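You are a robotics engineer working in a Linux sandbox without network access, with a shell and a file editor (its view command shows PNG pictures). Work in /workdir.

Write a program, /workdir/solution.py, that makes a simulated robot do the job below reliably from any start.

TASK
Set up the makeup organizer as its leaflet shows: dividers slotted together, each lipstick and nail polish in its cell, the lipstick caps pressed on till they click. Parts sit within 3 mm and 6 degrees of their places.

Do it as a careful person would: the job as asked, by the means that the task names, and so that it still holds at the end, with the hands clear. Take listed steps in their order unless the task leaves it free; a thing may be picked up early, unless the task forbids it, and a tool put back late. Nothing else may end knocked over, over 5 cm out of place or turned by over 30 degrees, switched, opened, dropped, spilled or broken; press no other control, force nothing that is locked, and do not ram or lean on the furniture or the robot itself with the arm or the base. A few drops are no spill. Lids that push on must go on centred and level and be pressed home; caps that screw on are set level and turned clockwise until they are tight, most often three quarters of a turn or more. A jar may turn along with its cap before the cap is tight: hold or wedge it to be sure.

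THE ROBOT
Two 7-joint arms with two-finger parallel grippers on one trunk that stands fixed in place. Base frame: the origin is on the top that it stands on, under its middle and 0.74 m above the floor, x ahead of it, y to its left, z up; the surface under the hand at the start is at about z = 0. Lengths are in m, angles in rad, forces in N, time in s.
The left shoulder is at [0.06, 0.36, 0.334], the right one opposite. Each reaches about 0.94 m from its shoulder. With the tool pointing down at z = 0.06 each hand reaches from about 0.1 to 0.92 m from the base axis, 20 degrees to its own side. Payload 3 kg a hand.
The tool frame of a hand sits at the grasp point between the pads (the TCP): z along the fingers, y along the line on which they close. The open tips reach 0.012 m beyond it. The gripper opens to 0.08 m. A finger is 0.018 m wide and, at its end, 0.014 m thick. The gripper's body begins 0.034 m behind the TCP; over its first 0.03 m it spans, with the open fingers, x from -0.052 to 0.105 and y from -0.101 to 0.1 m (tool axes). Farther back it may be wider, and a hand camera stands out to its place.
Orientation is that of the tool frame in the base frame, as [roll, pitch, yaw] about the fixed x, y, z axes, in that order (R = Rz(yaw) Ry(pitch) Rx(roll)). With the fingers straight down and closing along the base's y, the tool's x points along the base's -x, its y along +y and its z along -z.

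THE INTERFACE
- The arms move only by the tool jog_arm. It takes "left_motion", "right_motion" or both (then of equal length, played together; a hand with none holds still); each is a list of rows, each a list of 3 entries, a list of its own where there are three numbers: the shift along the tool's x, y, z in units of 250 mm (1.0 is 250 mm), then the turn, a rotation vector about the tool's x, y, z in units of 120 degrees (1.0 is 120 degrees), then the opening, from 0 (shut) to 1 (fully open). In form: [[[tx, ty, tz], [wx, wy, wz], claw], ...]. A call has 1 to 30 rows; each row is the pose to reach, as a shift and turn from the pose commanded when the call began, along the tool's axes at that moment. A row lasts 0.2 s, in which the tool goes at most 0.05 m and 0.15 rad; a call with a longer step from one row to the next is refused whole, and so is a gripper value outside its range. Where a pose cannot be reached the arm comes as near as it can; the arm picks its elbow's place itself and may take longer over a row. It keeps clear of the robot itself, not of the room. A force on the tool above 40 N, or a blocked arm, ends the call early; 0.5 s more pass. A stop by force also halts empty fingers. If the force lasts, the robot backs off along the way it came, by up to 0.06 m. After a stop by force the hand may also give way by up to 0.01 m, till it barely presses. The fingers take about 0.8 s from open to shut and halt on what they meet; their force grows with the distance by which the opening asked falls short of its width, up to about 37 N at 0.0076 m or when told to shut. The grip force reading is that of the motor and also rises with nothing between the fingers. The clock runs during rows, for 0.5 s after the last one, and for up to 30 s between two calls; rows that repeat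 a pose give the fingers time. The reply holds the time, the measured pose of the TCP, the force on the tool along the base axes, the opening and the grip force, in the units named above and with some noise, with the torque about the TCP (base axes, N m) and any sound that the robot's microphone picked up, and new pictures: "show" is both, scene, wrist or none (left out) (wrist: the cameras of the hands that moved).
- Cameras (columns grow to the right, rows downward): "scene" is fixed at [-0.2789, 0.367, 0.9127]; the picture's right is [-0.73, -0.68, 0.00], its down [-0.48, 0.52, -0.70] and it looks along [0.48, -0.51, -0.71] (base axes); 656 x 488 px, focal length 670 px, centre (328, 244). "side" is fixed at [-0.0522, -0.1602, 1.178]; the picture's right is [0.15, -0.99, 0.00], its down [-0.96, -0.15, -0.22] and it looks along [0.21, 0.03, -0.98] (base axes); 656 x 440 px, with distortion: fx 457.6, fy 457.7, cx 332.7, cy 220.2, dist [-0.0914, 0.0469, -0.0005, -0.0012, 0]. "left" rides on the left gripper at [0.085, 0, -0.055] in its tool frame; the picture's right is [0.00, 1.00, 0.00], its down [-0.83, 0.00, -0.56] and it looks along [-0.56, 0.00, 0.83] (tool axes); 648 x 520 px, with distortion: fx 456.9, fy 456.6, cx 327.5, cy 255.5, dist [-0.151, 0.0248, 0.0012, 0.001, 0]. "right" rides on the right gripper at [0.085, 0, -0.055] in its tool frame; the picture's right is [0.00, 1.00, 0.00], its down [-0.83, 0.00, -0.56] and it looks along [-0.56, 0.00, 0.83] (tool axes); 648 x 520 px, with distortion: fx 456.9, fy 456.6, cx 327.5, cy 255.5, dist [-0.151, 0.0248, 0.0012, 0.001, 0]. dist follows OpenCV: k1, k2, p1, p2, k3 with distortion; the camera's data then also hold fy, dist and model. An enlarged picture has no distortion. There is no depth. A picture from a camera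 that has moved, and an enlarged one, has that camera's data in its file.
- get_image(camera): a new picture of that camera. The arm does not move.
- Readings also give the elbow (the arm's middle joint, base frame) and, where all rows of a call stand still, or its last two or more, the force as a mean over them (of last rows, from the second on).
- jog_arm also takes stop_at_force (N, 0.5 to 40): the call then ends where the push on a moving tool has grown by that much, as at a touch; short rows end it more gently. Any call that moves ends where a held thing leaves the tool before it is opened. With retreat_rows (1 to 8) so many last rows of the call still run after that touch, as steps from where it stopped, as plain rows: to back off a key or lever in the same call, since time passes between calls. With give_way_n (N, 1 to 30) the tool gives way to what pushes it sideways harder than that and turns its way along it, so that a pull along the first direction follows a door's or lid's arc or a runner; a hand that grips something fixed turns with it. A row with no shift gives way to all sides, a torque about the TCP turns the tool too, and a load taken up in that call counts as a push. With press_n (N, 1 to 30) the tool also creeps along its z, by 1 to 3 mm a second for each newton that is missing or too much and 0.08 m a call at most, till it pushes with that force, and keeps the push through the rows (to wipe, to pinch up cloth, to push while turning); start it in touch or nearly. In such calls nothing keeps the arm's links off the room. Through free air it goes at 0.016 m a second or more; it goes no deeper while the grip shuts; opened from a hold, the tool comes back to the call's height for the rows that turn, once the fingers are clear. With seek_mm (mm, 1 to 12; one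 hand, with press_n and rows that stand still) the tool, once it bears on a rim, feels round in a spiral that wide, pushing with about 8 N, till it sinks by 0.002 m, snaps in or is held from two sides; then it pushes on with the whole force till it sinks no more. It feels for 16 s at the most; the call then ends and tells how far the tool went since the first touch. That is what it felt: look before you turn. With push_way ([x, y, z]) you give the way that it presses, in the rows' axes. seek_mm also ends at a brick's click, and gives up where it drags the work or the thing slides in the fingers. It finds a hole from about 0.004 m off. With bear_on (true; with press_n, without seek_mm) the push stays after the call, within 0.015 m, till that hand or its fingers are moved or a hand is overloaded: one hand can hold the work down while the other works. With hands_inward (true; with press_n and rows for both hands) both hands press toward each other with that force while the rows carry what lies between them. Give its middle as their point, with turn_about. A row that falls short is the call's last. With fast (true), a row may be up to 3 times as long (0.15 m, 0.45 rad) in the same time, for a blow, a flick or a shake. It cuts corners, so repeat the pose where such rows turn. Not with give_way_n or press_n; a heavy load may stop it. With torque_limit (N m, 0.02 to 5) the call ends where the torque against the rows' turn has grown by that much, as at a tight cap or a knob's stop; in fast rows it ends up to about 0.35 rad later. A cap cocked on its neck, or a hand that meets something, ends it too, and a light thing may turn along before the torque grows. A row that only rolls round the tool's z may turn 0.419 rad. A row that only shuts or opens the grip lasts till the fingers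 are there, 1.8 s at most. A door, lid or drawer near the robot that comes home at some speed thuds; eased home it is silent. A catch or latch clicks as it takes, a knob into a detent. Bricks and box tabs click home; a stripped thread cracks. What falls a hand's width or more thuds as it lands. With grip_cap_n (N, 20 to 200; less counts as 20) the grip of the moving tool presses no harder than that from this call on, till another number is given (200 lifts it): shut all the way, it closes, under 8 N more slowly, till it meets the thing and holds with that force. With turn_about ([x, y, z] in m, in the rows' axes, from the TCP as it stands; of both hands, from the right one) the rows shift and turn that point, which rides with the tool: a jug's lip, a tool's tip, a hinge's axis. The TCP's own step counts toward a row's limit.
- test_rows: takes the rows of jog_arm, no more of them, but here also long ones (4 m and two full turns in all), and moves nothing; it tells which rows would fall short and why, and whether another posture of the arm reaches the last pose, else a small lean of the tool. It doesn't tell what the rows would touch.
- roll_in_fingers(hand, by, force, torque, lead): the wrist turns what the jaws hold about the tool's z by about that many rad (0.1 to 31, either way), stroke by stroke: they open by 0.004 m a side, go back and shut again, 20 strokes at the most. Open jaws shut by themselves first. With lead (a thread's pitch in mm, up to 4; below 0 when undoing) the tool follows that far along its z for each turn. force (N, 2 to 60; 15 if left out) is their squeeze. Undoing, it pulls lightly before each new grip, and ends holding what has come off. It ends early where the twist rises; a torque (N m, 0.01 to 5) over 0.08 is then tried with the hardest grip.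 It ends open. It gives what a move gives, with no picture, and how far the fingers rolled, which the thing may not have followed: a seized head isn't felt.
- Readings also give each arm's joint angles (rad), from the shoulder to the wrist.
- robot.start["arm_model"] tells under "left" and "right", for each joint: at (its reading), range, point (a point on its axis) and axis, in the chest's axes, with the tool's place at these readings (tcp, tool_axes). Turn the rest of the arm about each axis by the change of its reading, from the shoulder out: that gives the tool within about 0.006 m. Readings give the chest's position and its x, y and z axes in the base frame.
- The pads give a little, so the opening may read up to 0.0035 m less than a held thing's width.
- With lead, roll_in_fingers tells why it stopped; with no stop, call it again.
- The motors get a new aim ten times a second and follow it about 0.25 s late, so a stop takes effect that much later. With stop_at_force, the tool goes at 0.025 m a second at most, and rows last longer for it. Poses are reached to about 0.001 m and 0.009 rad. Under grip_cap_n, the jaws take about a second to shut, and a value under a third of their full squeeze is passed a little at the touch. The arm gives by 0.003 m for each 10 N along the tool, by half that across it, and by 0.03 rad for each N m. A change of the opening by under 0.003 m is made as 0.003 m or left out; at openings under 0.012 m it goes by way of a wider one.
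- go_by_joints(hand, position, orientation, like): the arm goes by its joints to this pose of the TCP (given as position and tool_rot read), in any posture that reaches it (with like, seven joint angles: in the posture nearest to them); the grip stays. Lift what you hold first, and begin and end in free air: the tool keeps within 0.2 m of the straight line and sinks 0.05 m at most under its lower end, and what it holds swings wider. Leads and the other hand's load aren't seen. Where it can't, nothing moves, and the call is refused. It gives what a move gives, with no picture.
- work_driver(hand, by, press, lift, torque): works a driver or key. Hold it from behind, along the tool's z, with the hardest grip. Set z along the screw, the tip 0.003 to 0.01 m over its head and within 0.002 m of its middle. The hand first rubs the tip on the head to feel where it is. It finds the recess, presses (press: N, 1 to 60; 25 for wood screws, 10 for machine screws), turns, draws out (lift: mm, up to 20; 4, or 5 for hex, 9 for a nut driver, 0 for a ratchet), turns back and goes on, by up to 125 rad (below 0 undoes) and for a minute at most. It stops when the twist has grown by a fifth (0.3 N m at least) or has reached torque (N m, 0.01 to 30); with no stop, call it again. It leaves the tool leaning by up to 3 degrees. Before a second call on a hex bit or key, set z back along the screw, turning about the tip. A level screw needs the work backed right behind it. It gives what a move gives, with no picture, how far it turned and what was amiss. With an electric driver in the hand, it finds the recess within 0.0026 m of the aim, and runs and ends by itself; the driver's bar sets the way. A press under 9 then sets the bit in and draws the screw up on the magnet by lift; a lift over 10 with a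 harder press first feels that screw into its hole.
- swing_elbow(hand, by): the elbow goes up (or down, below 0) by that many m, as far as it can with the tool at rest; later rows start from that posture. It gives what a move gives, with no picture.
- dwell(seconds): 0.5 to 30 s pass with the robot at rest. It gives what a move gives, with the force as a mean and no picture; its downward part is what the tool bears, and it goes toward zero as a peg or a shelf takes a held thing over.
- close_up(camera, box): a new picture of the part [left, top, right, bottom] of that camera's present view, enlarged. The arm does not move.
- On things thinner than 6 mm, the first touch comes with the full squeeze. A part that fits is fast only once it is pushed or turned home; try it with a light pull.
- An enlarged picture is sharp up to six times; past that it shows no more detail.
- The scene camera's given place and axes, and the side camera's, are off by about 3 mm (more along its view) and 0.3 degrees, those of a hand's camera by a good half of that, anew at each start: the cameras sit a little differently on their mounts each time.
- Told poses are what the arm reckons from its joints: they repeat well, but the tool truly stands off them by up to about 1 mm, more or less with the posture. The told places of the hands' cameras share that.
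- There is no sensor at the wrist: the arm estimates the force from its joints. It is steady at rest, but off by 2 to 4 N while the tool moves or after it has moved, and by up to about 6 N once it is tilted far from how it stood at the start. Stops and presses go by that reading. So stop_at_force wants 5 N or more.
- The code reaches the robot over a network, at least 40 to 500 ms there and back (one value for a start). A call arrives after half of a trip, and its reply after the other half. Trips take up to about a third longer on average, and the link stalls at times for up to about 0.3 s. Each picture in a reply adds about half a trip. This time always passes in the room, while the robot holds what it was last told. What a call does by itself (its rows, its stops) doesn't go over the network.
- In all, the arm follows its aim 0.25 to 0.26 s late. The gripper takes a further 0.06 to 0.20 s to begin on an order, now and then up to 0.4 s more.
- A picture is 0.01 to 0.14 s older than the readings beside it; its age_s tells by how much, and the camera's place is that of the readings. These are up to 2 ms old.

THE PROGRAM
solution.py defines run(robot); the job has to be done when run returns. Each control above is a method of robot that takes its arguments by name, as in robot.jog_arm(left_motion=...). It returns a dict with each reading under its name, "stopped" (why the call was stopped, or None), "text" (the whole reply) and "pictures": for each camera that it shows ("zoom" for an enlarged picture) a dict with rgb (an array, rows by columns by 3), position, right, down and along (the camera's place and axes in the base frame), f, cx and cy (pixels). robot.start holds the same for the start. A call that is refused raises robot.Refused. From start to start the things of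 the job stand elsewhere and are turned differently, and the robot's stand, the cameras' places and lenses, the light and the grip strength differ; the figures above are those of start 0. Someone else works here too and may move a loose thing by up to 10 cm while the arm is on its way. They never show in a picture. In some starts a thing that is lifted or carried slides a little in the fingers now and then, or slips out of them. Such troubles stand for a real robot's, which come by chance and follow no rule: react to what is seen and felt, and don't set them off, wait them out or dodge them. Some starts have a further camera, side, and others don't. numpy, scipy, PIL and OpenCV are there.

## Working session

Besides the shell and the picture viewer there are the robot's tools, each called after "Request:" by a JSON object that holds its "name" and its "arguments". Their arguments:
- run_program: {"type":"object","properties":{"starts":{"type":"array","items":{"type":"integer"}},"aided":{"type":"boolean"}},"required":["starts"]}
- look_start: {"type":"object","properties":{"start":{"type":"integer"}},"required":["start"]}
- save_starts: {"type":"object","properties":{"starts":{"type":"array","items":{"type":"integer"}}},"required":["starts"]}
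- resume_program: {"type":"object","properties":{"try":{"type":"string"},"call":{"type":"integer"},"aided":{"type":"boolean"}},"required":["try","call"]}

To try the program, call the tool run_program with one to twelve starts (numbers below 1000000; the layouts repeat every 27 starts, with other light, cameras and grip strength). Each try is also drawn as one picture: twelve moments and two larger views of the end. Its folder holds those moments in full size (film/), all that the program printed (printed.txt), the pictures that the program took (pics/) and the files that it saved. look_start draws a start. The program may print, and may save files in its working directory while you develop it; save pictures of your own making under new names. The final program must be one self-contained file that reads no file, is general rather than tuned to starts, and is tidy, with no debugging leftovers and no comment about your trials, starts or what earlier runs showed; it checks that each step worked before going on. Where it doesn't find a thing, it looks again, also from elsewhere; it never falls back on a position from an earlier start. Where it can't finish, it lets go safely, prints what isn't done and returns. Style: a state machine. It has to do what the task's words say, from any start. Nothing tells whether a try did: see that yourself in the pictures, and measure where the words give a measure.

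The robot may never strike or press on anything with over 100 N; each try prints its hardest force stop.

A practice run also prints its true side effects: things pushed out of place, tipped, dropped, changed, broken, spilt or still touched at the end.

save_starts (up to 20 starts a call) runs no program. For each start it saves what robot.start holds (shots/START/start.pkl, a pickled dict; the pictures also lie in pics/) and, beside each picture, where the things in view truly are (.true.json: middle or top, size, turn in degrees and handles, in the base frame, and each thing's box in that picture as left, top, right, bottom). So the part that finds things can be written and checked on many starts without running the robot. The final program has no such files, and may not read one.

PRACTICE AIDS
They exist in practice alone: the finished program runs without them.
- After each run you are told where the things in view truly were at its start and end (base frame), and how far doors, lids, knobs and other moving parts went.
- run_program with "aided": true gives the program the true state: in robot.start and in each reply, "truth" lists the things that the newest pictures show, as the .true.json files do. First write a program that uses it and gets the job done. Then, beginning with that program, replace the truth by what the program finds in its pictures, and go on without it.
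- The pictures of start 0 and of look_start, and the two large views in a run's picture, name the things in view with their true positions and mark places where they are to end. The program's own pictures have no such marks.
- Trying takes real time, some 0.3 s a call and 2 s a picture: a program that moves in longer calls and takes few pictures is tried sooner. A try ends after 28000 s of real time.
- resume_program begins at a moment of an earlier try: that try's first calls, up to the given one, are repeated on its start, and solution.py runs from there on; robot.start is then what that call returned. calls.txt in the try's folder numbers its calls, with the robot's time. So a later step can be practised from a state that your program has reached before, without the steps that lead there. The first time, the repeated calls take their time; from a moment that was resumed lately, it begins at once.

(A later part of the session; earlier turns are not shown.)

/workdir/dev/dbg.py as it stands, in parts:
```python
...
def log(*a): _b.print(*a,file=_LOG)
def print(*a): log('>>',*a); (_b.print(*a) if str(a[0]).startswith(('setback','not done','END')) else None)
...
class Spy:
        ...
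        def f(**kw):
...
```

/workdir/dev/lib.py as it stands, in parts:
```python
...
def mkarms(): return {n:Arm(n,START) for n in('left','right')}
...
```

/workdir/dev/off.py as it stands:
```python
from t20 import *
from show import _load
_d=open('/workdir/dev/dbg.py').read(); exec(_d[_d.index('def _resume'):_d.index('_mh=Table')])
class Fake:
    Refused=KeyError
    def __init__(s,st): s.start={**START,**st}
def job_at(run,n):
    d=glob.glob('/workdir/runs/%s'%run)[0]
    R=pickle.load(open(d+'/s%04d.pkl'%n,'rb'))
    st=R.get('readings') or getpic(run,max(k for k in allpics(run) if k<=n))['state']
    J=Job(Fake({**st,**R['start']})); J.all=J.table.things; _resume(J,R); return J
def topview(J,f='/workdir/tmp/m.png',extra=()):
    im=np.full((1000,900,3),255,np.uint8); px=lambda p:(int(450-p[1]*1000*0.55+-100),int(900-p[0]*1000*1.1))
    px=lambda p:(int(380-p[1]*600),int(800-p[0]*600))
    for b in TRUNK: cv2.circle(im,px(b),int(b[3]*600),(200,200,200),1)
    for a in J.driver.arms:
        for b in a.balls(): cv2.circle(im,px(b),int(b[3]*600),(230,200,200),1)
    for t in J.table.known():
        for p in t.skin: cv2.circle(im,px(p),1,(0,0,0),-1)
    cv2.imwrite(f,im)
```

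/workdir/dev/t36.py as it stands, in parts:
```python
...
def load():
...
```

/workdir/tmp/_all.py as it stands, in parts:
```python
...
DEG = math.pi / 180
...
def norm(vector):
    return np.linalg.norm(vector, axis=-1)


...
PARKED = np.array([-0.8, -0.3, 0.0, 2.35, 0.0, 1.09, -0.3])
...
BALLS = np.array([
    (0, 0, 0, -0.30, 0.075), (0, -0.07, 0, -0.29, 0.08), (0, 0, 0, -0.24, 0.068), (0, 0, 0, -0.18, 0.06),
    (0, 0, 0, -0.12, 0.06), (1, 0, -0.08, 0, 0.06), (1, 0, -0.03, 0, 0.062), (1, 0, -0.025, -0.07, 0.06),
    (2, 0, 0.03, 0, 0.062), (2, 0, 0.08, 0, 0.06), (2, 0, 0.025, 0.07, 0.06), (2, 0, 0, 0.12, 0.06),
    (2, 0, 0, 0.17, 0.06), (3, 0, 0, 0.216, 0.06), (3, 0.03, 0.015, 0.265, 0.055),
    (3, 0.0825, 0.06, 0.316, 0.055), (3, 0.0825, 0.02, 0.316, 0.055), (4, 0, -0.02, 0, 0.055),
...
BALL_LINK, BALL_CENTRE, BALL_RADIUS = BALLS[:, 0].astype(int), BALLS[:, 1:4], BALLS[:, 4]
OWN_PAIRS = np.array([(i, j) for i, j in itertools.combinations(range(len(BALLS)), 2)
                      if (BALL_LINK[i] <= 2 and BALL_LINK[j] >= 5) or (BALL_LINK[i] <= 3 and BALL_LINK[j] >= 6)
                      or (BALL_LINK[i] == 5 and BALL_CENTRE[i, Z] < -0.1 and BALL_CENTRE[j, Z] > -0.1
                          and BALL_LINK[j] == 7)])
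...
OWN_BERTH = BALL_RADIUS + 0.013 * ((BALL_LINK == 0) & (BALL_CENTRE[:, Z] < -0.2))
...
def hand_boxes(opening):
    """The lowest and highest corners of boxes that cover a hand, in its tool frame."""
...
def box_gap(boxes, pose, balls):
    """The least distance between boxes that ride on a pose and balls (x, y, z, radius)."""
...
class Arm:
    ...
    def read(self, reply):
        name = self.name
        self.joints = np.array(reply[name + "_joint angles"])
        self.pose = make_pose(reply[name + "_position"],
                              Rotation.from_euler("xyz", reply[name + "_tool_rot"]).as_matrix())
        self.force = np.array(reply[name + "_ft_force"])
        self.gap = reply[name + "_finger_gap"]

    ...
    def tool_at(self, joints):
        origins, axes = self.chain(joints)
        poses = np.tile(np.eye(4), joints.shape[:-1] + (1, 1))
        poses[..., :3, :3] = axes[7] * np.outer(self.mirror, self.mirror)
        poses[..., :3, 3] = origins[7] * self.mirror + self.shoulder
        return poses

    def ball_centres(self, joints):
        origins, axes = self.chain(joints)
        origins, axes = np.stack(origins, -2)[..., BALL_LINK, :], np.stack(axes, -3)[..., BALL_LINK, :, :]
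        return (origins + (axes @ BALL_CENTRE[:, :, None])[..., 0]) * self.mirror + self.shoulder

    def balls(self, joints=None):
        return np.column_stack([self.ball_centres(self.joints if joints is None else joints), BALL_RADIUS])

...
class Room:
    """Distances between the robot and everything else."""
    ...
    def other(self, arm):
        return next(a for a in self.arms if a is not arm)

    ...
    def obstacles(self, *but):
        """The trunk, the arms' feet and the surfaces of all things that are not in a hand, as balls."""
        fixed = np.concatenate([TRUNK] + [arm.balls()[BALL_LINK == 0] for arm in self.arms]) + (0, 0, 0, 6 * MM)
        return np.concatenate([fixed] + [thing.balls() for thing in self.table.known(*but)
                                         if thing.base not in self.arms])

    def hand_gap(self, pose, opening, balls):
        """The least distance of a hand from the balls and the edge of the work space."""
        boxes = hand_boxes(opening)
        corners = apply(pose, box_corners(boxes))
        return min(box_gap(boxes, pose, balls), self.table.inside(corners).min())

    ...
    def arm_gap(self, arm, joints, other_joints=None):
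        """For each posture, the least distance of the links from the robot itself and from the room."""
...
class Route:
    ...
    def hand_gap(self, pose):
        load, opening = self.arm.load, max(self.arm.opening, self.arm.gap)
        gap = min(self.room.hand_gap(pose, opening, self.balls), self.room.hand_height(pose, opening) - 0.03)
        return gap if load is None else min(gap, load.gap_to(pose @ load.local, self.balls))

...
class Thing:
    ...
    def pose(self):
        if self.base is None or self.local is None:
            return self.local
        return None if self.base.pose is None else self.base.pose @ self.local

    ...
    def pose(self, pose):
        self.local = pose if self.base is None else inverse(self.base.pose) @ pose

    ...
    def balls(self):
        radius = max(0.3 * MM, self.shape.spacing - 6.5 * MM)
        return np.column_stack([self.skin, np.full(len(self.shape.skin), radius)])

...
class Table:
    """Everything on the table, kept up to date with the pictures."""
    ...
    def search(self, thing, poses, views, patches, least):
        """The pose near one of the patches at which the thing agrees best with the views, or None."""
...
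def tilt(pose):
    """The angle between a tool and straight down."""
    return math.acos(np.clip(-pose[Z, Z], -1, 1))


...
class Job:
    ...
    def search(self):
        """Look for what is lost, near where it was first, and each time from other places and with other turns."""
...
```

```bash
cd /workdir/dev; export OMP_NUM_THREADS=1; cat src/g_plan.py
```

```text
# ---------------------------------------------------------------- where the parts belong, and how to get them there

COLUMNS = dict(zip(COLOURS, (-60, -20, 20, 60)))
CAP_SEAT, CAP_LOOSE = 35.8 * MM, 10 * MM
# A hand that leans more than the second angle hides the lipstick under the cap from its own camera.
MOST_TILT, MOST_CAP_TILT, MOST_DIVIDER_TILT = 62 * DEG, 54 * DEG, 40 * DEG
TOLERANCE = {LONG: (2.2 * MM, 3 * DEG), SHORT: (2.2 * MM, 4 * DEG), LIPSTICK: (2.3 * MM, 4 * DEG),
             POLISH: (2.9 * MM, 5 * DEG), CAP: (9 * MM, 10 * DEG)}


class Place:
    """A place in the tray, whose label is at -y. A cap's place is on the lipstick in that cell."""

    def __init__(self, table, kind, colour, x, y, yaws):
        self.table, self.kind, self.colour = table, kind, colour
        self.local, self.yaws = shift(x * MM, y * MM, SEAT[TRAY]), yaws
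        self.parts = [part for part in table.parts if part.kind == kind and part.colour in (None, colour)]
        self.lipstick = next((part for part in table.parts
                              if kind == CAP and (part.kind, part.colour) == (LIPSTICK, colour)), None)
        self.release_height = CAP_LOOSE if kind == CAP else 0
        self.most_tilt = {CAP: MOST_CAP_TILT, LONG: MOST_DIVIDER_TILT, SHORT: MOST_DIVIDER_TILT}.get(kind, MOST_TILT)
        self.name = "cap of the " + self.lipstick.name if kind == CAP else self.parts[0].name

    def poses(self):
        seat = self.table.tray.pose @ self.local
        if self.kind == CAP:
            seat = make_pose(apply(self.lipstick.pose, (0, 0, CAP_SEAT)), seat[:3, :3])
        return [seat @ turn(Z, yaw) for yaw in self.yaws]

    def suits(self, grasp):
        return tilt(self.poses()[0] @ inverse(grasp.hold)) < self.most_tilt

    def filled(self):
        """A stand-in for what will be in this place."""
        thing = Thing(CAPPED if self.kind == CAP else self.kind, self.colour)
        thing.pose = self.table.tray.pose @ self.local @ turn(Z, self.yaws[0])
        return thing

    def nearest_pose(self, thing):
        """The pose in this place that a thing gets to with the least turn."""
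        pose = min(self.poses(), key=lambda pose: norm(twist_between(pose, thing.pose)[3:]))
        return pose @ turn(Z, twist_between(pose, thing.pose)[5]) if thing.is_round else pose

    def miss(self, thing):
        """How far a thing is from this place: its middle in metres, and its turn in radians."""
        pose = self.nearest_pose(thing)
        return norm(thing.middle - apply(pose, thing.shape.middle)), norm(twist_between(pose, thing.pose)[3:])

    def holds(self, part):
        return part in self.parts and (np.array(self.miss(part)) < TOLERANCE[self.kind]).all()

    def is_ready(self):
        return self.table.tray.pose is not None and (self.kind != CAP or self.lipstick.base is self.table.tray)

    def occupant(self):
        return next((part for part in self.table.riders(self.table.tray) if self.is_ready() and self.holds(part)), None)

    def is_done(self):
        return self.lipstick.kind == CAPPED if self.kind == CAP else self.occupant() is not None


def leaflet_places(table):
    """The places in the order of the leaflet's steps."""
    return ([Place(table, LONG, None, 0, -4, (0, math.pi))]
            + [Place(table, SHORT, None, x, 0, (math.pi / 2,)) for x in (0, -40, 40)]
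            + [Place(table, LIPSTICK, colour, x, -20, CIRCLE) for colour, x in COLUMNS.items()]
            + [Place(table, CAP, colour, x, -20, CIRCLE) for colour, x in COLUMNS.items()]
            + [Place(table, POLISH, colour, x, 16, CIRCLE[::6]) for colour, x in COLUMNS.items()])


HOVER = 0.085
PITCHES = np.radians([0, 12, -12, 25, -25, 38, -34, -39, 46, 52, 60])
RELEASE_PLAY, FINGER_TIP, FINGER_HALF_WIDTH = 7 * MM, 12 * MM, 9 * MM
TABLE_MARGIN, MOST_RISE = 2.5 * MM, 6.5 * MM
DRAW = 0.04
EASY_POSTURE, AWKWARD_POSTURE = 0.25, 2.2

# Where the fingers may take each kind: towards the camera and up from the foot, the width there (all mm), the cost.
GRIPS = {LONG: [(20, 28, 4, 0), (-20, 28, 4, 0.6), (58, 28, 4, 0.8), (-58, 28, 4, 1.2)],
         SHORT: [(-18, 28, 4, 0), (18, 28, 4, 0.5)],
         LIPSTICK: [(0, 53, 17.8, 0), (0, 29, 23.6, 0.3)], POLISH: [(0, 54, 17.4, 0), (0, 65, 17.4, 0.3)],
         CAPPED: [(0, 63, 24, 0), (0, 29, 24, 0.3)],
         CAP: [(0, 27, 23.7, 0), (0, 17, 23.7, 0.2), (0, 7, 23.7, 0.4)]}
# A divider that lies flat is taken across its width and stood on end, so that it can then be taken by its faces.
EDGE_GRIPS = {LONG: [(x, 14, 28, 0) for x in (-62, 62)] + [(x, 14, 28, 0.6) for x in (-20, 20)],
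              SHORT: [(x, 14, 28, 0) for x in (-22, 22)]}
# A lying thing may be taken a little askew, for the closing fingers turn it square.
SKEW_GRIPS = {LIPSTICK: (0, 24, 23.6, 0.4), CAPPED: (0, 35, 24, 0.4), POLISH: (0, 18, 31.8, 0.8),
              CAP: (0, 17, 23.7, 0.2)}
SKEWS, SKEW_LENGTH = np.radians([0, 11, -11, 22, -22]), 35 * MM
# A lying cap may also be taken by its ends or across its corners: the turn from the usual grip, and the grip.
END_GRIPS = [(90, (0, 17.3, 34.6, 0.8)), (55, (0, 17.3, 41.5, 2.5)), (-55, (0, 17.3, 41.5, 2.5))]

Grasp = collections.namedtuple("Grasp", "cost thing pose hold width opening")
Reach = collections.namedtuple("Reach", "cost arm pose joints way")
Pick = collections.namedtuple("Pick", "cost grasp reach")


def tightness(gap):
    return 80 * max(0, 0.009 - gap)


def tilt(pose):
    """The angle between a tool and straight down."""
    return math.acos(np.clip(-pose[Z, Z], -1, 1))


def around(balls, point, distance=0.3):
    return balls[norm(balls[:, :3] - point) < distance + balls[:, 3]]


def grip_frames(thing):
    """The most upright tool poses that take a thing, each with the width, the cost and a skew."""
    pose, found = thing.pose, []
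    if thing.is_divider:
        lines = [side * pose[:3, Z if thing.lies_flat else Y] for side in (-1, 1)]
    elif abs(pose[Z, Z]) > 0.995:
        lines = rot(Z, CIRCLE + heading(pose[:3, X]))[..., X]
    else:
        lines = [side * unit(np.cross(pose[:3, Z], UP)) for side in (-1, 1)]
    grips = list(itertools.product(lines, (EDGE_GRIPS if thing.lies_flat else GRIPS)[thing.kind], [0]))
    if thing.kind in SKEW_GRIPS and abs(pose[Z, Z]) < 0.2:
        grips += itertools.product(lines, [SKEW_GRIPS[thing.kind]], SKEWS)
        grips += [(rot(Z, yaw * DEG) @ line, grip, 0) for line in lines for yaw, grip in END_GRIPS if thing.kind == CAP]
    for closing, (x, z, width, cost), skew in grips:
        down = unit(closing * closing[Z] - UP)
        axes = np.column_stack([np.cross(closing, down), closing, down])
        side = math.copysign(1, axes[:, X] @ pose[:3, X])
        found.append((make_pose(apply(pose, (side * x * MM, 0, z * MM)), axes), width * MM, cost + 3 * abs(skew), skew))
    return found


class Planner:
    """Chooses how to take a thing and where to let go of it. It holds for one state of the table."""

    def __init__(self, room, shunned):
        self.room, self.table, self.shunned = room, room.table, shunned
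        self.reaches, self.puts = {}, {}

    def reach(self, arm, pose, way=UP):
        """How an arm comes down to a tool pose along a straight way, or None."""
        key = (arm.name, way is UP, *pose.round(3).ravel())
        if key not in self.reaches:
            self.reaches[key] = self.room.best_posture(arm, [above(pose, HOVER, way), pose], shun=self.shunned)
        return self.reaches[key] and Reach(self.reaches[key][0], arm, pose, self.reaches[key][1], way)

    def slanting_reach(self, arm, grasp):
        """Close to its own foot an arm has no room to rise straight up, but it can come in the way its hand leans."""
        way = UP - unit(grasp.pose[:3, Z] * (1, 1, 0))
        if tilt(grasp.pose) < 5 * DEG or norm((grasp.pose[:3, 3] - arm.shoulder)[:2]) > 0.25:
            return None
        reach = self.reach(arm, grasp.pose, way)
        if reach:
            balls = around(self.room.obstacles(grasp.thing), grasp.thing.middle)
            for pose in line_between(grasp.pose, above(grasp.pose, HOVER, way), 0.01):
                gaps = self.room.hand_gap(pose, grasp.opening, balls), grasp.thing.gap_to(pose @ grasp.hold, balls)
                if min(gaps) < 2 * MM:
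                    return None
        return reach and reach._replace(cost=reach.cost + 0.5)

    def grasps(self, thing, obstacles=None):
        """The grasps that the surroundings leave room for, the best first."""
        room, own, found = self.room, thing.balls(), []
        balls = around(room.obstacles() if obstacles is None else obstacles, thing.middle)
        is_propped = thing.middle[Z] > 25 * MM and not (thing.stands or thing.lies_flat)
        for (frame, width, cost, skew), pitch, least_rise in itertools.product(
                grip_frames(thing), PITCHES, (0, MOST_RISE) if is_propped else (0,)):
            square = frame @ turn(Y, pitch)
            if thing.lies_flat:
                square = above(square, FINGER_TIP * math.cos(pitch) + FINGER_HALF_WIDTH * abs(math.sin(pitch)) + MM / 2)
            rise = max(least_rise, TABLE_MARGIN - room.hand_height(square, width + 0.02))
            square = above(square, rise)
            if rise > MOST_RISE or box_gap(hand_boxes(width + 3 * MM), square, own) < 0.8 * MM:
                continue
            pose = make_pose(square[:3, 3], rot(Z, skew) @ square[:3, :3])
            span = width * math.cos(skew) + SKEW_LENGTH * abs(math.sin(skew))
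            gap, opening = max((room.hand_gap(pose, span + play, balls), span + play) for play in (0.009, 0.018))
            hold = inverse(square) @ thing.pose
            if thing.is_round:
                by_ends = abs(hold[Y, Z]) > 0.95
                hold = hold @ turn(Z, heading(hold[Z, :3]) if by_ends else heading(hold[Y, :3]) - math.pi / 2)
            if gap > 2 * MM:
                cost += 0.5 * abs(pitch) + tightness(gap) + least_rise / MOST_RISE
                found.append(Grasp(cost, thing, pose, hold, width, opening))
        return sorted(found, key=lambda grasp: grasp.cost)

    def picks(self, grasps, bound=lambda: np.inf):
        """The grasps that an arm can reach, for as long as they may cost less than the bound."""
        for grasp in grasps:
            if grasp.cost + EASY_POSTURE > bound():
                return
            for arm in self.room.arms:
                reach = self.reach(arm, grasp.pose) or self.slanting_reach(arm, grasp)
                if reach and grasp.cost + reach.cost < bound():
                    yield Pick(grasp.cost + reach.cost, grasp, reach)

    def can_take(self, thing, obstacles):
        return any(True for _ in self.picks(self.grasps(thing, obstacles)))

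    def put(self, arm, grasp, goals, least_gap):
        """The easiest way to bring a held thing to one of the goals, or None."""
        room, opening, options, best = self.room, grasp.width + RELEASE_PLAY, [], None
        poses = [goal @ inverse(grasp.hold) for goal in goals]
        least_height = TABLE_MARGIN - (5 if grasp.thing.is_divider else 1) * MM
        if tilt(poses[0]) > MOST_TILT or room.hand_height(poses[0], opening) < least_height:
            return None
        balls = around(room.obstacles(grasp.thing), goals[0][:3, 3])
        for pose in poses:
            gap = room.hand_gap(pose, opening, balls)
            if gap > least_gap:
                options.append((tightness(gap) + tilt(pose), pose))
        for cost, pose in sorted(options, key=lambda option: option[0]):
            if best and cost + EASY_POSTURE > best.cost:
                break
            reach = self.reach(arm, pose)
            if reach and (best is None or cost + reach.cost < best.cost):
                best = reach._replace(cost=cost + reach.cost)
        return best

    def put_in(self, arm, grasp, place):
        key = (arm.name, place, *grasp.hold.round(3).ravel())
        if key not in self.puts:
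            goals = [above(pose, place.release_height) for pose in place.poses()]
            self.puts[key] = self.put(arm, grasp, goals, 1.2 * MM) if place.suits(grasp) else None
        return self.puts[key]

    def direct_pick(self, things, place, good_enough=0.0):
        """The best pick from which one of the things can go straight to the place, or None."""
        best = Pick(np.inf, None, None)
        grasps = sorted((grasp for thing in things for grasp in self.grasps(thing)), key=lambda grasp: grasp.cost)
        grasps = [grasp for grasp in grasps if place.suits(grasp)]
        for pick in self.picks(grasps, lambda: best.cost - EASY_POSTURE if best.cost > good_enough else 0):
            put = self.put_in(pick.reach.arm, pick.grasp, place)
            if put and pick.cost + put.cost < best.cost:
                best = pick._replace(cost=pick.cost + put.cost)
        return best if best.grasp else None

    def press(self, thing, top, arm_at_hand):
        """The easiest way to set the shut fingers on the top of a thing, flat if it can be, or None."""
        balls, yaws = self.room.obstacles(thing), heading(self.table.tray.pose[:3, X]) + CIRCLE[::2]
        for pitches in ([0], [12, -12], [25, -25], [38]):
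            poses = [shift(*top) @ turn(Z, yaw) @ TOOL_DOWN @ turn(Y, pitch * DEG)
                     @ shift(np.sign(pitch) * FINGER_HALF_WIDTH, 0, -FINGER_TIP) for yaw in yaws for pitch in pitches]
            reaches = [self.reach(arm, pose) for pose in poses if self.room.hand_gap(pose, 0, balls) > 3 * MM
                       for arm in self.room.arms]
            if any(reaches):
                return min(filter(None, reaches), key=lambda reach: reach.cost + (reach.arm is not arm_at_hand))
        return None

    def draw(self, thing):
        """A way to pin a wedged part down with the shut fingers, with the step that draws it out, or None."""
        skin, balls = thing.skin, around(self.room.obstacles(thing), thing.middle)
        crest = skin[skin[:, Z] > skin[:, Z].max() - 2 * MM]
        for top in crest.mean(0), crest[0], crest[-1]:
            reach = self.press(thing, top, None)
            options = []
            for step in rot(Z, CIRCLE)[..., X] * DRAW if reach else ():
                moves = [shift(*step * share) for share in (0.25, 0.5, 0.75, 1)]
                if min(self.room.hand_gap(move @ reach.pose, 0, balls) for move in moves) > 1 * MM:
                    options.append((sum(thing.gap_to(move @ thing.pose, balls) for move in moves), step))
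            if options:
                return reach, max(options, key=lambda option: option[0])[1]
        return None

    def free_spots(self, thing):
        """Open places on the table, the best first."""
        spots = np.array([(x, y) for x in np.arange(0.2, 0.58, 0.025) for y in np.arange(-0.55, 0.4, 0.025)])
        balls = self.room.obstacles(thing)
        balls = balls[balls[:, Z] < 0.2][::5]
        space = np.array([(norm(balls[:, :2] - spot) - balls[:, 3]).min() for spot in spots]) - thing.shape.radius
        score = np.minimum(space, 0.08) - 0.08 * norm(spots - (0.36, -0.05))
        score[space < 0.015] = -np.inf
        found = []
        while len(found) < 5 and np.isfinite(score.max()):
            found.append(spots[score.argmax()])
            score[norm(spots - found[-1]) < 0.12] = -np.inf
        return found

    def set_downs(self, arm, grasp):
        """Ways to put a held thing down on an open place: standing if it can be, else lying in one of many turns."""
        thing = grasp.thing
        ways = [np.eye(4)] if thing.kind != CAP or thing.examined else []
        ways += [turn(axis, side * math.pi / 2) for axis in ((Y,) if thing.is_round else (Y, X)) for side in (-1, 1)]
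        for way, spot in itertools.product(ways, self.free_spots(thing)):
            goals = [shift(*spot) @ thing.set_down(turn(Z, yaw) @ way) for yaw in CIRCLE]
            groups = [goals] if way[Z, Z] > 0.5 else [goals[k:k + 3] for k in range(0, len(goals), 3)]
            yield from filter(None, (self.put(arm, grasp, group, 4 * MM) for group in groups))

    def put_as_taken(self, arm, grasp):
        """A way to put a thing down with the hand leaning as when it took it, right below if that is free, or None."""
        thing, balls, taken = grasp.thing, self.room.obstacles(), grasp.pose @ grasp.hold
        for spot in [thing.middle[:2]] + self.free_spots(thing):
            goals = [shift(*spot) @ thing.set_down(turn(Z, yaw) @ taken) for yaw in CIRCLE]
            for group in (goals[:1], goals) if thing.gap_to(goals[0], balls) > 3 * MM else ():
                put = self.put(arm, grasp, group, 2 * MM)
                if put:
                    return put
        return None

    def put_aside(self, arm, grasp, place):
        """Where to put down a thing that cannot go to its place as it is held, and how much that helps (0 to 2)."""
        thing, best = grasp.thing, (-np.inf, None)
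        believed = thing.base, thing.local
        for put in itertools.islice(self.set_downs(arm, grasp), 16):
            thing.put_on(None, put.pose @ grasp.hold)
            pick = place and self.direct_pick([thing], place, 2 * AWKWARD_POSTURE)
            if pick or place is None:
                use = 2 - 0.2 * max(0, pick.cost - 2 * AWKWARD_POSTURE) if pick else 2
            else:
                use = int(best[0] < 1 and (thing.pose[Z, Z] > 0.95 or self.can_stand_up(thing)))
            thing.base, thing.local = believed
            best = max(best, (use - 0.4 * max(0, put.cost - AWKWARD_POSTURE), put), key=lambda option: option[0])
            if best[0] == 2:
                break
        return best

    def can_stand_up(self, thing):
        return any(True for _ in self.picks([grasp for grasp in self.grasps(thing) if self.stands_up(grasp)]))

    def stands_up(self, grasp):
        """Whether a thing that is held so can be put down upright, or on end if it is a divider that lies flat."""
        angles = (-90, 90) if grasp.thing.lies_flat else (0,)
        poses = [grasp.thing.set_down(turn(Y, angle * DEG)) @ inverse(grasp.hold) for angle in angles]
        return any(tilt(pose) < MOST_TILT and self.room.hand_height(pose, grasp.opening) > TABLE_MARGIN - 1 * MM
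                   for pose in poses)

    def relay_pick(self, things, place):
        """The best pick from which one of the things can be put down where it is easier to take, or None."""
        best, tried = (-99, None), collections.Counter()
        grasps = [grasp._replace(cost=grasp.cost + (0 if self.stands_up(grasp) else 1.5))
                  for thing in things for grasp in self.grasps(thing)]
        picks = list(itertools.islice(self.picks(sorted(grasps, key=lambda grasp: grasp.cost)), 40))
        for pick in sorted(picks, key=lambda pick: pick.cost):
            sort = (pick.reach.arm, self.stands_up(pick.grasp), *pick.grasp.hold[(Z, X, Z), (Z, Z, X)].round(1))
            tried[sort] += 1
            if tried[sort] == 1 and len(tried) <= 5:
                best = max(best, (self.put_aside(pick.reach.arm, pick.grasp, place)[0], pick), key=lambda b: b[0])
                if best[0] == 2:
                    break
        return best[1]

    def blockers(self, thing):
        """The fewest parts that have to go for a thing to be taken; those in the tray stay if they can."""
        near = [part for part in self.table.known(thing) if part in self.table.parts
                and not (part.is_divider and part.base) and norm(part.middle - thing.middle) < 0.2]
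        if not self.can_take(thing, self.room.obstacles(*near)):
            return []
        for part in sorted(near, key=lambda part: (part.base is None, -norm(part.middle - thing.middle))):
            rest = [other for other in near if other is not part]
            if self.can_take(thing, self.room.obstacles(*rest)):
                near = rest
        return near

    def clearing_pick(self, things, depth=1):
        """A pick that takes away a part that stands in the way of one of the things, or None."""
        blockers = [part for thing in things for part in self.blockers(thing)]
        for part in sorted(blockers, key=lambda part: part.base is not None):
            pick = self.relay_pick([part], None)
            if pick:
                return pick
        return self.clearing_pick(blockers, depth - 1) if depth else None

    def early_pick(self, places, but):
        """A pick that brings out into the open a part that could not be taken once the tray is full, or None."""
        loose = [part for part in self.table.parts if part.base is None]
        later = np.concatenate([self.room.obstacles(*loose)] + [place.filled().balls() for place in places])
        for part in loose:
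            if part not in but and not self.can_take(part, later):
                pick = self.relay_pick([part], None) or self.clearing_pick([part])
                if pick:
                    return pick
        return None
```

```bash
cd /workdir/dev; export OMP_NUM_THREADS=1; cat > /tmp/a.py <<'E'
from t34 import *
run='031_start133'
for n in (475,491,507):
    J=job_at(run,n); arm=J.driver.arms[1]; R=J.room
    for name,j in (('at',arm.joints),('target',J.target.joints)):
        c=arm.ball_centres(j); f,s=OWN_PAIRS.T
        g=norm(c[f]-c[s])-OWN_BERTH[f]-OWN_BERTH[s]; o=np.argsort(g)[:4]
        print(n,name,j,'gap %.3f'%R.arm_gap(arm,j[None])[0],[(int(f[k]),int(s[k]),round(g[k]*1e3,1)) for k in o],'hand %.3f'%R.hand_gap(arm.tool_at(j),0.048,R.obstacles()))
        print(arm.tool_at(j)[:3])
print(J.grasp.pose[:3], J.grasp.width, J.target.way)
for k,b in enumerate(BALLS): print(k,b) if b[0] in(0,7) else 0
E
./py /tmp/a.py 2>&1 | tail -60; grep -l "meet the robot's body" ../runs/*/log.txt | wc -l; for f in ../runs/02[4-9]*/log.txt; do c=$(grep -c "meet the robot's body" $f); [ $c -gt 0 ] && echo $f $c; done
```

```text
475 at [-0.672 -0.215  0.855  2.998  0.51   1.196 -0.024] gap 0.047 [(4, 35, np.float64(47.0)), (2, 34, np.float64(48.0)), (9, 35, np.float64(48.5)), (3, 34, np.float64(59.0))] hand 0.032
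[[-0.62   0.296 -0.727  0.185]
 [ 0.181  0.955  0.234 -0.294]
 [ 0.763  0.014 -0.646  0.113]]
475 target [ 0.196 -0.081 -0.037  3.004  0.275  1.115  0.078] gap 0.035 [(4, 35, np.float64(34.7)), (2, 34, np.float64(44.4)), (3, 35, np.float64(45.4)), (7, 35, np.float64(57.0))] hand 0.019
[[-0.608  0.157 -0.778  0.171]
 [ 0.097  0.988  0.124 -0.301]
 [ 0.788 -0.    -0.616  0.102]]
491 at [ 0.188 -0.093 -0.026  2.986  0.267  1.122  0.08 ] gap 0.043 [(4, 35, np.float64(42.5)), (3, 35, np.float64(54.0)), (2, 34, np.float64(55.8)), (7, 35, np.float64(62.6))] hand 0.031
[[-0.627  0.147 -0.765  0.182]
 [ 0.089  0.989  0.117 -0.3  ]
 [ 0.774  0.005 -0.634  0.105]]
491 target [-1.204 -0.425  1.467  2.99   0.747  1.326 -0.228] gap 0.030 [(2, 34, np.float64(29.7)), (4, 35, np.float64(35.7)), (9, 26, np.float64(39.7)), (3, 34, np.float64(44.6))] hand 0.015
[[-0.578  0.342 -0.74   0.171]
 [ 0.211  0.94   0.27  -0.301]
 [ 0.788  0.    -0.616  0.102]]
507 at [-0.511 -0.154  0.642  3.     0.44   1.148  0.024] gap 0.046 [(4, 35, np.float64(46.4)), (2, 34, np.float64(47.6)), (3, 35, np.float64(58.6)), (9, 35, np.float64(58.8))] hand 0.031
[[-0.616  0.309 -0.725  0.187]
 [ 0.192  0.951  0.242 -0.299]
 [ 0.764  0.01  -0.645  0.108]]
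507 target [ 0.389  0.075 -0.43   2.787  0.283  1.191  0.062] gap 0.098 [(12, 21, np.float64(97.9)), (4, 35, np.float64(101.4)), (7, 35, np.float64(106.5)), (11, 21, np.float64(108.2))] hand 0.040
[[-0.578  0.342 -0.74   0.251]
 [ 0.211  0.94   0.27  -0.33 ]
 [ 0.788  0.    -0.616  0.102]]
[[-0.578  0.342 -0.74   0.171]
 [ 0.211  0.94   0.27  -0.301]
 [ 0.788  0.    -0.616  0.017]] 0.0237 [ 0.94  -0.342  1.   ]
0 [ 0.     0.     0.    -0.3    0.075]
1 [ 0.   -0.07  0.   -0.29  0.08]
2 [ 0.     0.     0.    -0.24   0.068]
3 [ 0.    0.    0.   -0.18  0.06]
4 [ 0.    0.    0.   -0.12  0.06]
29 [ 7.     0.     0.    -0.135  0.048]
30 [ 7.     0.     0.075 -0.088  0.03 ]
31 [ 7.     0.    -0.075 -0.088  0.03 ]
32 [ 7.     0.     0.    -0.08   0.035]
33 [ 7.     0.     0.078 -0.058  0.027]
34 [ 7.     0.    -0.078 -0.058  0.027]
35 [ 7.     0.087  0.    -0.058  0.025]
36 [ 7.    -0.025  0.025 -0.07   0.035]
37 [ 7.    -0.025 -0.025 -0.07   0.035]
21
../runs/024_start15/log.txt 3
../runs/026_start25/log.txt 7
../runs/026_start26/log.txt 3
../runs/027_start55/log.txt 2
../runs/027_start57/log.txt 7
../runs/027_start69/log.txt 1
../runs/029_start111/log.txt 1
```

```bash
cd /workdir/dev; export OMP_NUM_THREADS=1; cat > /tmp/a.py <<'E'
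from t34 import *
import re
arms=mkarms(); T=Table(); R=Room(list(arms.values()),T)
J=job_at('031_start133',475); R=J.room; arms={a.name:a for a in J.driver.arms}
ev=[]
for f in sorted(glob.glob('/workdir/runs/0[123]*/log.txt')):
    L=open(f).read().split('\n')
    for k,l in enumerate(L):
        if "meet the robot's body" in l:
            m=re.search(r'missed (\w+) \[(.*?)\] \[(.*?)\]',L[k+1])
            if m:
                j=np.array(m.group(2).split(),float)+np.array(m.group(3).split(),float); ev.append((f.split('/')[-2],m.group(1),j))
            else: ev.append((f.split('/')[-2],l.strip()[:60],None))
pickle.dump(ev,open('/workdir/tmp/body.pkl','wb'))
for run,name,j in ev:
    if j is None: print(run,name); continue
    arm=arms[name]; R.other(arm).joints=PARKED
    c=arm.ball_centres(j); f,s=OWN_PAIRS.T
    g=norm(c[f]-c[s])-OWN_BERTH[f]-OWN_BERTH[s]; o=np.argsort(g)[:2]
    foot=arm.balls()[BALL_LINK==0]+(0,0,0,0.006); P=arm.tool_at(j)
    bx=[round(box_gap(b[None],P,foot)*1e3) for b in hand_boxes(0.05)]
    print(run,name[0],P[:3,3],'tilt %.0f'%(tilt(P)/DEG),'gap %.0f'%(1e3*R.arm_gap(arm,j[None])[0]),[(int(f[k]),int(s[k]),round(g[k]*1e3)) for k in o],bx)
E
./py /tmp/a.py 2>&1 | cut -c1-200 | tail -90
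```

```text
018_start8 r [ 0.255 -0.411  0.1  ] tilt 23 gap 30 [(2, 33, 30), (3, 33, 39)] [31, 40, 40, 40, 40, 40, 40, 40, 40]
018_start8 r [ 0.254 -0.417  0.105] tilt 26 gap 31 [(2, 33, 31), (3, 33, 38)] [32, 40, 40, 40, 40, 40, 40, 40, 40]
018_start8 r [ 0.254 -0.417  0.105] tilt 26 gap 31 [(2, 33, 31), (3, 33, 38)] [32, 40, 40, 40, 40, 40, 40, 40, 40]
018_start8 r [ 0.254 -0.417  0.105] tilt 26 gap 31 [(2, 33, 31), (3, 33, 38)] [32, 40, 40, 40, 40, 40, 40, 40, 40]
018_start8 r [ 0.254 -0.417  0.105] tilt 26 gap 31 [(2, 33, 31), (3, 33, 38)] [32, 40, 40, 40, 40, 40, 40, 40, 40]
018_start8 r [ 0.255 -0.411  0.101] tilt 24 gap 31 [(2, 33, 31), (5, 24, 39)] [31, 40, 40, 40, 40, 40, 40, 40, 40]
018_start8 r [ 0.255 -0.411  0.101] tilt 24 gap 31 [(2, 33, 31), (5, 24, 39)] [32, 40, 40, 40, 40, 40, 40, 40, 40]
018_start8 r [ 0.255 -0.411  0.101] tilt 24 gap 31 [(2, 33, 31), (5, 24, 39)] [32, 40, 40, 40, 40, 40, 40, 40, 40]
018_start8 #692 1368.3 jog r p[255.2 -410.6 144.9] F[-1.3, -1.0, 0.5] g
018_start8 r [ 0.259 -0.399  0.101] tilt 22 gap 29 [(9, 24, 29), (2, 33, 32)] [32, 40, 40, 40, 40, 40, 40, 40, 40]
018_start8 r [ 0.259 -0.399  0.101] tilt 22 gap 29 [(9, 24, 29), (2, 33, 32)] [32, 40, 40, 40, 40, 40, 40, 40, 40]
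018_start8 r [ 0.259 -0.399  0.101] tilt 22 gap 29 [(9, 24, 29), (2, 33, 32)] [32, 40, 40, 40, 40, 40, 40, 40, 40]
018_start8 r [ 0.262 -0.411  0.103] tilt 25 gap 30 [(2, 33, 30), (3, 30, 38)] [28, 40, 40, 40, 40, 40, 40, 40, 40]
018_start8 r [ 0.262 -0.41   0.103] tilt 25 gap 30 [(2, 33, 30), (3, 30, 38)] [28, 40, 40, 40, 40, 40, 40, 40, 40]
018_start8 r [ 0.262 -0.41   0.103] tilt 25 gap 30 [(2, 33, 30), (3, 30, 38)] [28, 40, 40, 40, 40, 40, 40, 40, 40]
018_start8 r [ 0.258 -0.398  0.119] tilt 22 gap 32 [(4, 30, 32), (3, 33, 34)] [28, 40, 40, 40, 40, 40, 40, 40, 40]
018_start8 r [ 0.258 -0.398  0.119] tilt 22 gap 32 [(4, 30, 32), (3, 33, 34)] [28, 40, 40, 40, 40, 40, 40, 40, 40]
018_start8 r [ 0.258 -0.398  0.119] tilt 22 gap 32 [(4, 30, 32), (3, 33, 34)] [28, 40, 40, 40, 40, 40, 40, 40, 40]
018_start8 r [ 0.258 -0.398  0.119] tilt 22 gap 32 [(4, 30, 32), (3, 33, 34)] [28, 40, 40, 40, 40, 40, 40, 40, 40]
019_start17 #353 567.7 jog l p[48.6 -228.6 100.1] F[-2.3, -0.8, 1.3] gap
019_start17 #361 584.6 jog l p[49.3 -228.8 100.4] F[-3.3, -1.2, -0.3] ga
019_start17 #369 601.2 jog l p[49.4 -229.2 100.3] F[-2.8, -0.1, 1.5] gap
020_start0 left hand would fall short: row 9, 10, 11, 12, 13, 14, 15, 1
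020_start0 left hand would fall short: row 21, 22, 23, 24, 25, 26, 27, 
020_start0 right hand would fall short: row 14, 15, 16, 17, 18, 19, 20,
020_start0 right hand would fall short: row 15, 16, 17, 18, 19, 20, 21,
020_start0 r [ 0.318 -0.31   0.159] tilt 76 gap 17 [(9, 24, 17), (9, 23, 32)] [40, 40, 40, 40, 40, 40, 40, 40, 40]
020_start0 right hand would fall short: row 18, 19, 20, 21, 22, 23, 24,
020_start8 left hand would fall short: row 14, 15, 16, 17, 18, 19, 20, 
020_start8 left hand would fall short: row 14, 15, 16, 17, 18, 19, 20, 
020_start8 left hand would fall short: row 19, 20, 21, 22, 23, 24, 25, 
020_start8 r [ 0.24  -0.172  0.196] tilt 12 gap 21 [(9, 24, 21), (9, 25, 28)] [40, 40, 40, 40, 40, 40, 40, 40, 40]
020_start8 r [ 0.35  -0.237  0.159] tilt 75 gap 2 [(9, 24, 2), (9, 23, 19)] [40, 40, 40, 40, 40, 40, 40, 40, 40]
020_start8 right hand would fall short: row 18, 19, 20, 21, 22, 23, 24,
020_start8 r [ 0.221 -0.138  0.183] tilt 0 gap 13 [(9, 24, 13), (9, 25, 16)] [40, 40, 40, 40, 40, 40, 40, 40, 40]
022_start12 #480 883.9 jog l p[207.3 -167.5 101.9] F[0.6, -1.7, -0.9] ga
022_start12 #490 900.9 jog l p[206.7 -168.3 102.5] F[0.1, -2.0, -1.0] ga
022_start12 l [ 0.207 -0.168  0.102] tilt 52 gap 6 [(23, 30, 145), (23, 33, 164)] [40, 40, 40, 40, 40, 40, 40, 40, 40]
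022_start12 l [ 0.207 -0.168  0.102] tilt 52 gap 6 [(23, 30, 145), (23, 33, 164)] [40, 40, 40, 40, 40, 40, 40, 40, 40]
022_start12 l [ 0.212 -0.157  0.095] tilt 56 gap 17 [(23, 30, 153), (23, 33, 174)] [40, 40, 40, 40, 40, 40, 40, 40, 40]
022_start12 l [ 0.218 -0.159  0.106] tilt 59 gap 15 [(23, 30, 116), (22, 35, 126)] [40, 40, 40, 40, 40, 40, 40, 40, 40]
022_start12 l [ 0.209 -0.163  0.101] tilt 52 gap 8 [(23, 30, 113), (22, 35, 123)] [40, 40, 40, 40, 40, 40, 40, 40, 40]
022_start12 l [ 0.209 -0.163  0.101] tilt 52 gap 8 [(23, 30, 113), (22, 35, 123)] [40, 40, 40, 40, 40, 40, 40, 40, 40]
022_start15 #628 1146.6 jog r p[153.7 -491.0 57.6] F[2.3, -0.3, -1.2] ga
022_start17 #345 603.9 jog l p[49.4 -228.7 99.9] F[-2.3, -0.1, 1.1] gap 
022_start17 l [0.386 0.197 0.114] tilt 14 gap 4 [(9, 24, 4), (9, 23, 20)] [40, 40, 40, 40, 40, 40, 40, 40, 40]
022_start17 #714 1223.5 jog r p[200.6 -446.7 58.2] F[-0.7, 0.5, -0.4] ga
022_start17 #726 1246.8 jog r p[180.8 -458.5 42.6] F[0.3, 0.8, -0.8] gap
022_start20 #621 1307.5 jog l p[166.0 -296.1 92.8] F[1.0, 1.1, 1.5] gap 
022_start20 #629 1326.0 jog l p[166.7 -297.1 93.0] F[-0.3, -0.2, 1.1] ga
022_start21 r [ 0.175 -0.432  0.153] tilt 37 gap 12 [(9, 24, 12), (9, 25, 13)] [40, 40, 40, 40, 40, 40, 40, 40, 40]
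022_start21 r [ 0.169 -0.433  0.16 ] tilt 37 gap 13 [(9, 24, 13), (9, 25, 13)] [40, 40, 40, 40, 40, 40, 40, 40, 40]
022_start21 #874 1395.7 jog r p[178.0 -433.9 83.4] F[-1.5, -2.6, 1.0] ga
022_start3 #585 1073.0 jog l p[79.7 -227.6 89.5] F[1.0, 0.4, 0.1] gap 5
022_start3 #596 1092.8 jog l p[80.0 -226.9 89.3] F[1.0, 0.2, -0.8] gap 
023_start15 #631 1145.1 jog r p[153.3 -492.1 58.1] F[2.1, -1.5, -0.5] ga
023_start15 #633 1147.2 jog r p[153.3 -492.1 58.1] F[2.0, -1.8, -0.5] ga
023_start15 #636 1150.2 jog r p[153.3 -492.1 58.1] F[2.1, -1.6, -0.7] ga
024_start15 #634 1157.9 jog r p[154.7 -490.8 58.1] F[1.2, -1.6, 0.2] gap
024_start15 #635 1159.2 jog r p[154.7 -490.8 58.1] F[1.3, -1.6, 0.2] gap
024_start15 #636 1160.4 jog r p[154.6 -490.8 58.1] F[1.4, -1.6, 0.0] gap
026_start25 r [ 0.186 -0.299  0.11 ] tilt 50 gap 45 [(4, 35, 45), (9, 35, 45)] [39, 40, 40, 40, 40, 40, 30, 40, 39]
026_start25 r [ 0.183 -0.295  0.112] tilt 50 gap 46 [(4, 35, 46), (2, 34, 46)] [38, 40, 40, 40, 40, 40, 30, 40, 39]
026_start25 r [ 0.181 -0.292  0.112] tilt 50 gap 44 [(4, 35, 44), (2, 34, 49)] [40, 40, 40, 40, 40, 40, 30, 40, 40]
026_start25 r [ 0.183 -0.293  0.113] tilt 50 gap 44 [(4, 35, 44), (2, 34, 50)] [40, 40, 40, 40, 40, 40, 31, 40, 40]
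026_start25 r [ 0.182 -0.3    0.106] tilt 50 gap 42 [(4, 35, 42), (3, 35, 54)] [40, 40, 40, 40, 40, 40, 31, 40, 40]
026_start25 r [ 0.185 -0.295  0.115] tilt 49 gap 44 [(4, 35, 44), (9, 35, 44)] [39, 40, 40, 40, 40, 40, 31, 40, 40]
026_start25 r [ 0.185 -0.3    0.108] tilt 50 gap 45 [(4, 35, 45), (2, 34, 46)] [39, 40, 40, 40, 40, 40, 29, 40, 38]
026_start26 #267 579.8 jog r p[150.5 -256.7 99.1] F[2.5, -0.3, 1.0] gap 
026_start26 #268 581.3 jog r p[150.6 -256.6 102.3] F[2.2, 0.8, -1.4] gap
026_start26 #269 582.5 jog r p[150.6 -256.6 102.3] F[2.3, 0.8, -1.4] gap
027_start55 r [ 0.218 -0.32   0.103] tilt 51 gap 35 [(2, 33, 35), (9, 24, 37)] [24, 40, 40, 40, 40, 40, 40, 40, 40]
027_start55 r [ 0.217 -0.317  0.104] tilt 51 gap 35 [(2, 33, 35), (9, 24, 43)] [25, 40, 40, 40, 40, 40, 40, 40, 40]
027_start57 l [ 0.085 -0.225  0.105] tilt 51 gap 19 [(12, 21, 169), (11, 21, 193)] [40, 40, 40, 40, 40, 40, 40, 40, 40]
027_start57 r [ 0.089 -0.226  0.105] tilt 50 gap 42 [(4, 35, 42), (3, 35, 53)] [40, 40, 40, 40, 40, 40, 31, 40, 40]
027_start57 r [ 0.089 -0.226  0.105] tilt 50 gap 42 [(4, 35, 42), (3, 35, 53)] [40, 40, 40, 40, 40, 40, 32, 40, 40]
027_start57 r [ 0.087 -0.227  0.107] tilt 50 gap 42 [(4, 35, 42), (3, 35, 54)] [40, 40, 40, 40, 40, 40, 31, 40, 40]
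027_start57 r [ 0.087 -0.227  0.106] tilt 50 gap 42 [(4, 35, 42), (3, 35, 54)] [40, 40, 40, 40, 40, 40, 31, 40, 40]
027_start57 r [ 0.088 -0.227  0.107] tilt 50 gap 41 [(4, 35, 41), (3, 35, 54)] [40, 40, 40, 40, 40, 40, 31, 40, 40]
027_start57 r [ 0.084 -0.225  0.105] tilt 51 gap 43 [(4, 35, 43), (3, 35, 54)] [40, 40, 40, 40, 40, 40, 31, 40, 40]
027_start69 r [ 0.123 -0.471  0.103] tilt 52 gap 27 [(7, 35, 27), (4, 35, 37)] [38, 40, 40, 36, 34, 40, 19, 40, 30]
029_start111 l [ 0.083 -0.225  0.103] tilt 51 gap 20 [(12, 21, 169), (11, 21, 193)] [40, 40, 40, 40, 40, 40, 40, 40, 40]
031_start133 r [ 0.186 -0.299  0.11 ] tilt 50 gap 45 [(9, 35, 45), (4, 35, 45)] [39, 40, 40, 40, 40, 40, 30, 40, 39]
031_start133 r [ 0.185 -0.294  0.113] tilt 50 gap 47 [(4, 35, 47), (2, 34, 48)] [39, 40, 40, 40, 40, 40, 32, 40, 40]
031_start133 r [ 0.182 -0.292  0.112] tilt 50 gap 44 [(4, 35, 44), (9, 35, 48)] [40, 40, 40, 40, 40, 40, 32, 40, 40]
031_start133 r [ 0.181 -0.29   0.114] tilt 50 gap 44 [(4, 35, 44), (2, 34, 52)] [40, 40, 40, 40, 40, 40, 32, 40, 40]
031_start133 r [ 0.182 -0.3    0.105] tilt 51 gap 43 [(4, 35, 43), (3, 35, 54)] [40, 40, 40, 40, 40, 40, 31, 40, 40]
031_start133 r [ 0.184 -0.295  0.114] tilt 49 gap 44 [(4, 35, 44), (9, 35, 44)] [38, 40, 40, 40, 40, 40, 30, 40, 39]
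031_start133 r [ 0.185 -0.295  0.114] tilt 49 gap 44 [(9, 35, 44), (4, 35, 45)] [39, 40, 40, 40, 40, 40, 32, 40, 40]
031_start133 r [ 0.187 -0.299  0.108] tilt 50 gap 46 [(4, 35, 46), (2, 34, 48)] [40, 40, 40, 40, 40, 40, 31, 40, 40]
```

```bash
cd /workdir/dev; export OMP_NUM_THREADS=1; cat > /tmp/a.py <<'E'
from t34 import *
J=job_at('031_start133',475); R=J.room; arms={a.name:a for a in J.driver.arms}
rows=[]
for f in sorted(glob.glob('/workdir/runs/0[23][0-9]*/s0*.pkl')):
    try: r=pickle.load(open(f,'rb'))
    except Exception: continue
    rd=r.get('readings')
    if not rd: continue
    for n in arms: rows.append((f.split('/')[-2],f[-8:-4],r['state'],n,np.array(rd[n+'_joint angles']),rd[n+'_finger_gap']))
pickle.dump(rows,open('/workdir/tmp/reached.pkl','wb'))
print(len(rows))
arm=arms['right']; Q=np.array([r[4] for r in rows]); C=arm.ball_centres(Q)
for a,b in ((3,35),(4,35),(7,35),(9,35),(2,35),(2,33),(2,34)):
    g=(norm(C[:,a]-C[:,b])-OWN_BERTH[a]-OWN_BERTH[b])*1e3
    o=np.argsort(g); seen=set(); out=[]
    for k in o:
        if rows[k][0] in seen: continue
        seen.add(rows[k][0]); out.append('%s#%s %s %.0f z%.0f'%(rows[k][0][:3]+rows[k][0][9:],rows[k][1],rows[k][2][:5],g[k],arm.tool_at(Q[k])[2,3]*1e3))
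        if len(out)>7: break
    print((a,b),'; '.join(out))
E
./py /tmp/a.py 2>&1 | cut -c1-300 | tail -90; ./sm 026_start25; ./sm 027_start57
```

```text
11314
(3, 35) 02757#0665 take 33 z53; 02769#0465 take 38 z53; 031133#0491 appro 54 z105; 02625#0451 appro 54 z106; 02624#0257 take 55 z92; 02775#0735 take 56 z107; 029114#0250 take 62 z91; 02633#0238 take 62 z91
(4, 35) 02757#0669 carry 34 z102; 02769#0469 carry 38 z103; 02625#0451 appro 42 z106; 031133#0491 appro 43 z105; 02775#0735 take 44 z107; 02624#0257 take 50 z92; 029110#0439 take 55 z100; 029114#0250 take 57 z91
(7, 35) 02769#0469 carry 28 z103; 02775#0739 carry 48 z150; 02757#0669 carry 50 z102; 02624#0261 carry 52 z138; 029110#0443 carry 54 z138; 029114#0254 carry 56 z138; 02633#0242 carry 56 z138; 02625#0451 appro 62 z106
(9, 35) 02625#0439 appro 48 z112; 031133#0475 appro 49 z113; 02757#0639 appro 70 z107; 02775#0739 carry 82 z150; 02624#0261 carry 99 z138; 028109#0043 calib 106 z224; 02755#0045 calib 106 z221; 029110#0443 carry 108 z138
(2, 35) 02757#0665 take 28 z53; 02769#0465 take 32 z53; 029117#0819 take 45 z50; 02636#0661 take 46 z50; 02624#0773 take 54 z54; 02625#0474 take 54 z52; 02219#0579 take 62 z53; 02626#0633 take 62 z52
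(2, 33) 02755#0457 recov 35 z104; 029114#0778 take 55 z51; 02633#0653 take 56 z52; 02215#0398 appro 65 z106; 02769#0389 appro 66 z106; 02626#0267 recov 68 z99; 02757#0665 take 83 z53; 029110#0439 take 87 z100
(2, 34) 02769#0465 take 36 z53; 02636#0487 take 42 z52; 02625#0464 appro 46 z108; 031133#0507 searc 48 z108; 02757#0656 appro 56 z105; 0222#0368 take 61 z99; 02217#0748 take 61 z53; 029117#0594 take 69 z53
== 026_start25 ; #78 long L0|in -0.1; #115 short L0|in -0.2; #149 short L0|in -0.1; #183 short L0|in 3.9; #219 red lip L0|in 0.0; #251 pink lip L0|in -0.2; #283 orange lip L0|slip(-0.3,2.3,-0.22)|in 0.1; #315 purple lip L12|in 0.8; #366 cap L46|slip(-1.6,-1.0,-2.95)|in 10.4|pr0.2; #421 cap R52|REF|miss|REF|miss|REF|miss|!!right arm found no way; #439 cap R52|REF|miss|REF x2|miss|REF|miss|!!right arm found no way; #451 cap R52|REF|miss|REF|miss|REF|miss|!!right arm found no way; #464 cap R52|in 9.9|pr0.7; #518 cap R12|SD540 cap R12; #549 cap L46|in 10.2|pr-0.2; #604 pink pol L0|SD622 pink pol L0; #631 cap R12|SD651 cap R0; #660 cap L38|slip(-1.2,2.5,-0.26)|in 10.2|pr-0.0; #718 red pol L12|in -0.1; #749 pink pol L0|in -0.0; #781 orange pol L0|in -0.2; #813 purple pol L12|REF|miss|in 0.3|END t=1598 real=2246 setbacks=3
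== 027_start57 ; #71 long L0|in 0.3; #107 short R12|in -0.0; #150 short R0|in 0.4; #194 short R12|in 0.6; #237 red lip L0|in 0.2; #268 pink lip L25|in 0.4; #298 orange lip L0|in 0.4; #329 purple lip L12|in 0.3; #382 cap R38|in 10.3|pr-0.2; #436 cap L46|in 17.6!|in 19.6!|in 10.5|pr-0.1; #516 cap L38|SD532 cap L38; #541 cap L38|in 9.9|pr-0.9; #594 cap L52|REF|miss|REF|slip(1.4,2.3,-0.00)|SD616 cap L52; #625 cap R52|REF|miss|REF|miss|REF|miss|!!right arm found no way; #639 cap R52|REF x2|miss|REF x2|miss|REF|miss|!!right arm found no way; #656 cap R52|SD675 cap R52; #684 cap R38|in 18.9!|in 19.7!|in 10.4|pr-0.7; #760 red pol L0|in 0.2; #794 pink pol R46|slip(-1.6,1.2,-0.01)|in -2.1; #829 orange pol R46|slip(-1.8,1.0,-0.15)|in -1.8; #862 purple pol L0|in -0.0|END t=1620 real=2126 setbacks=6
```

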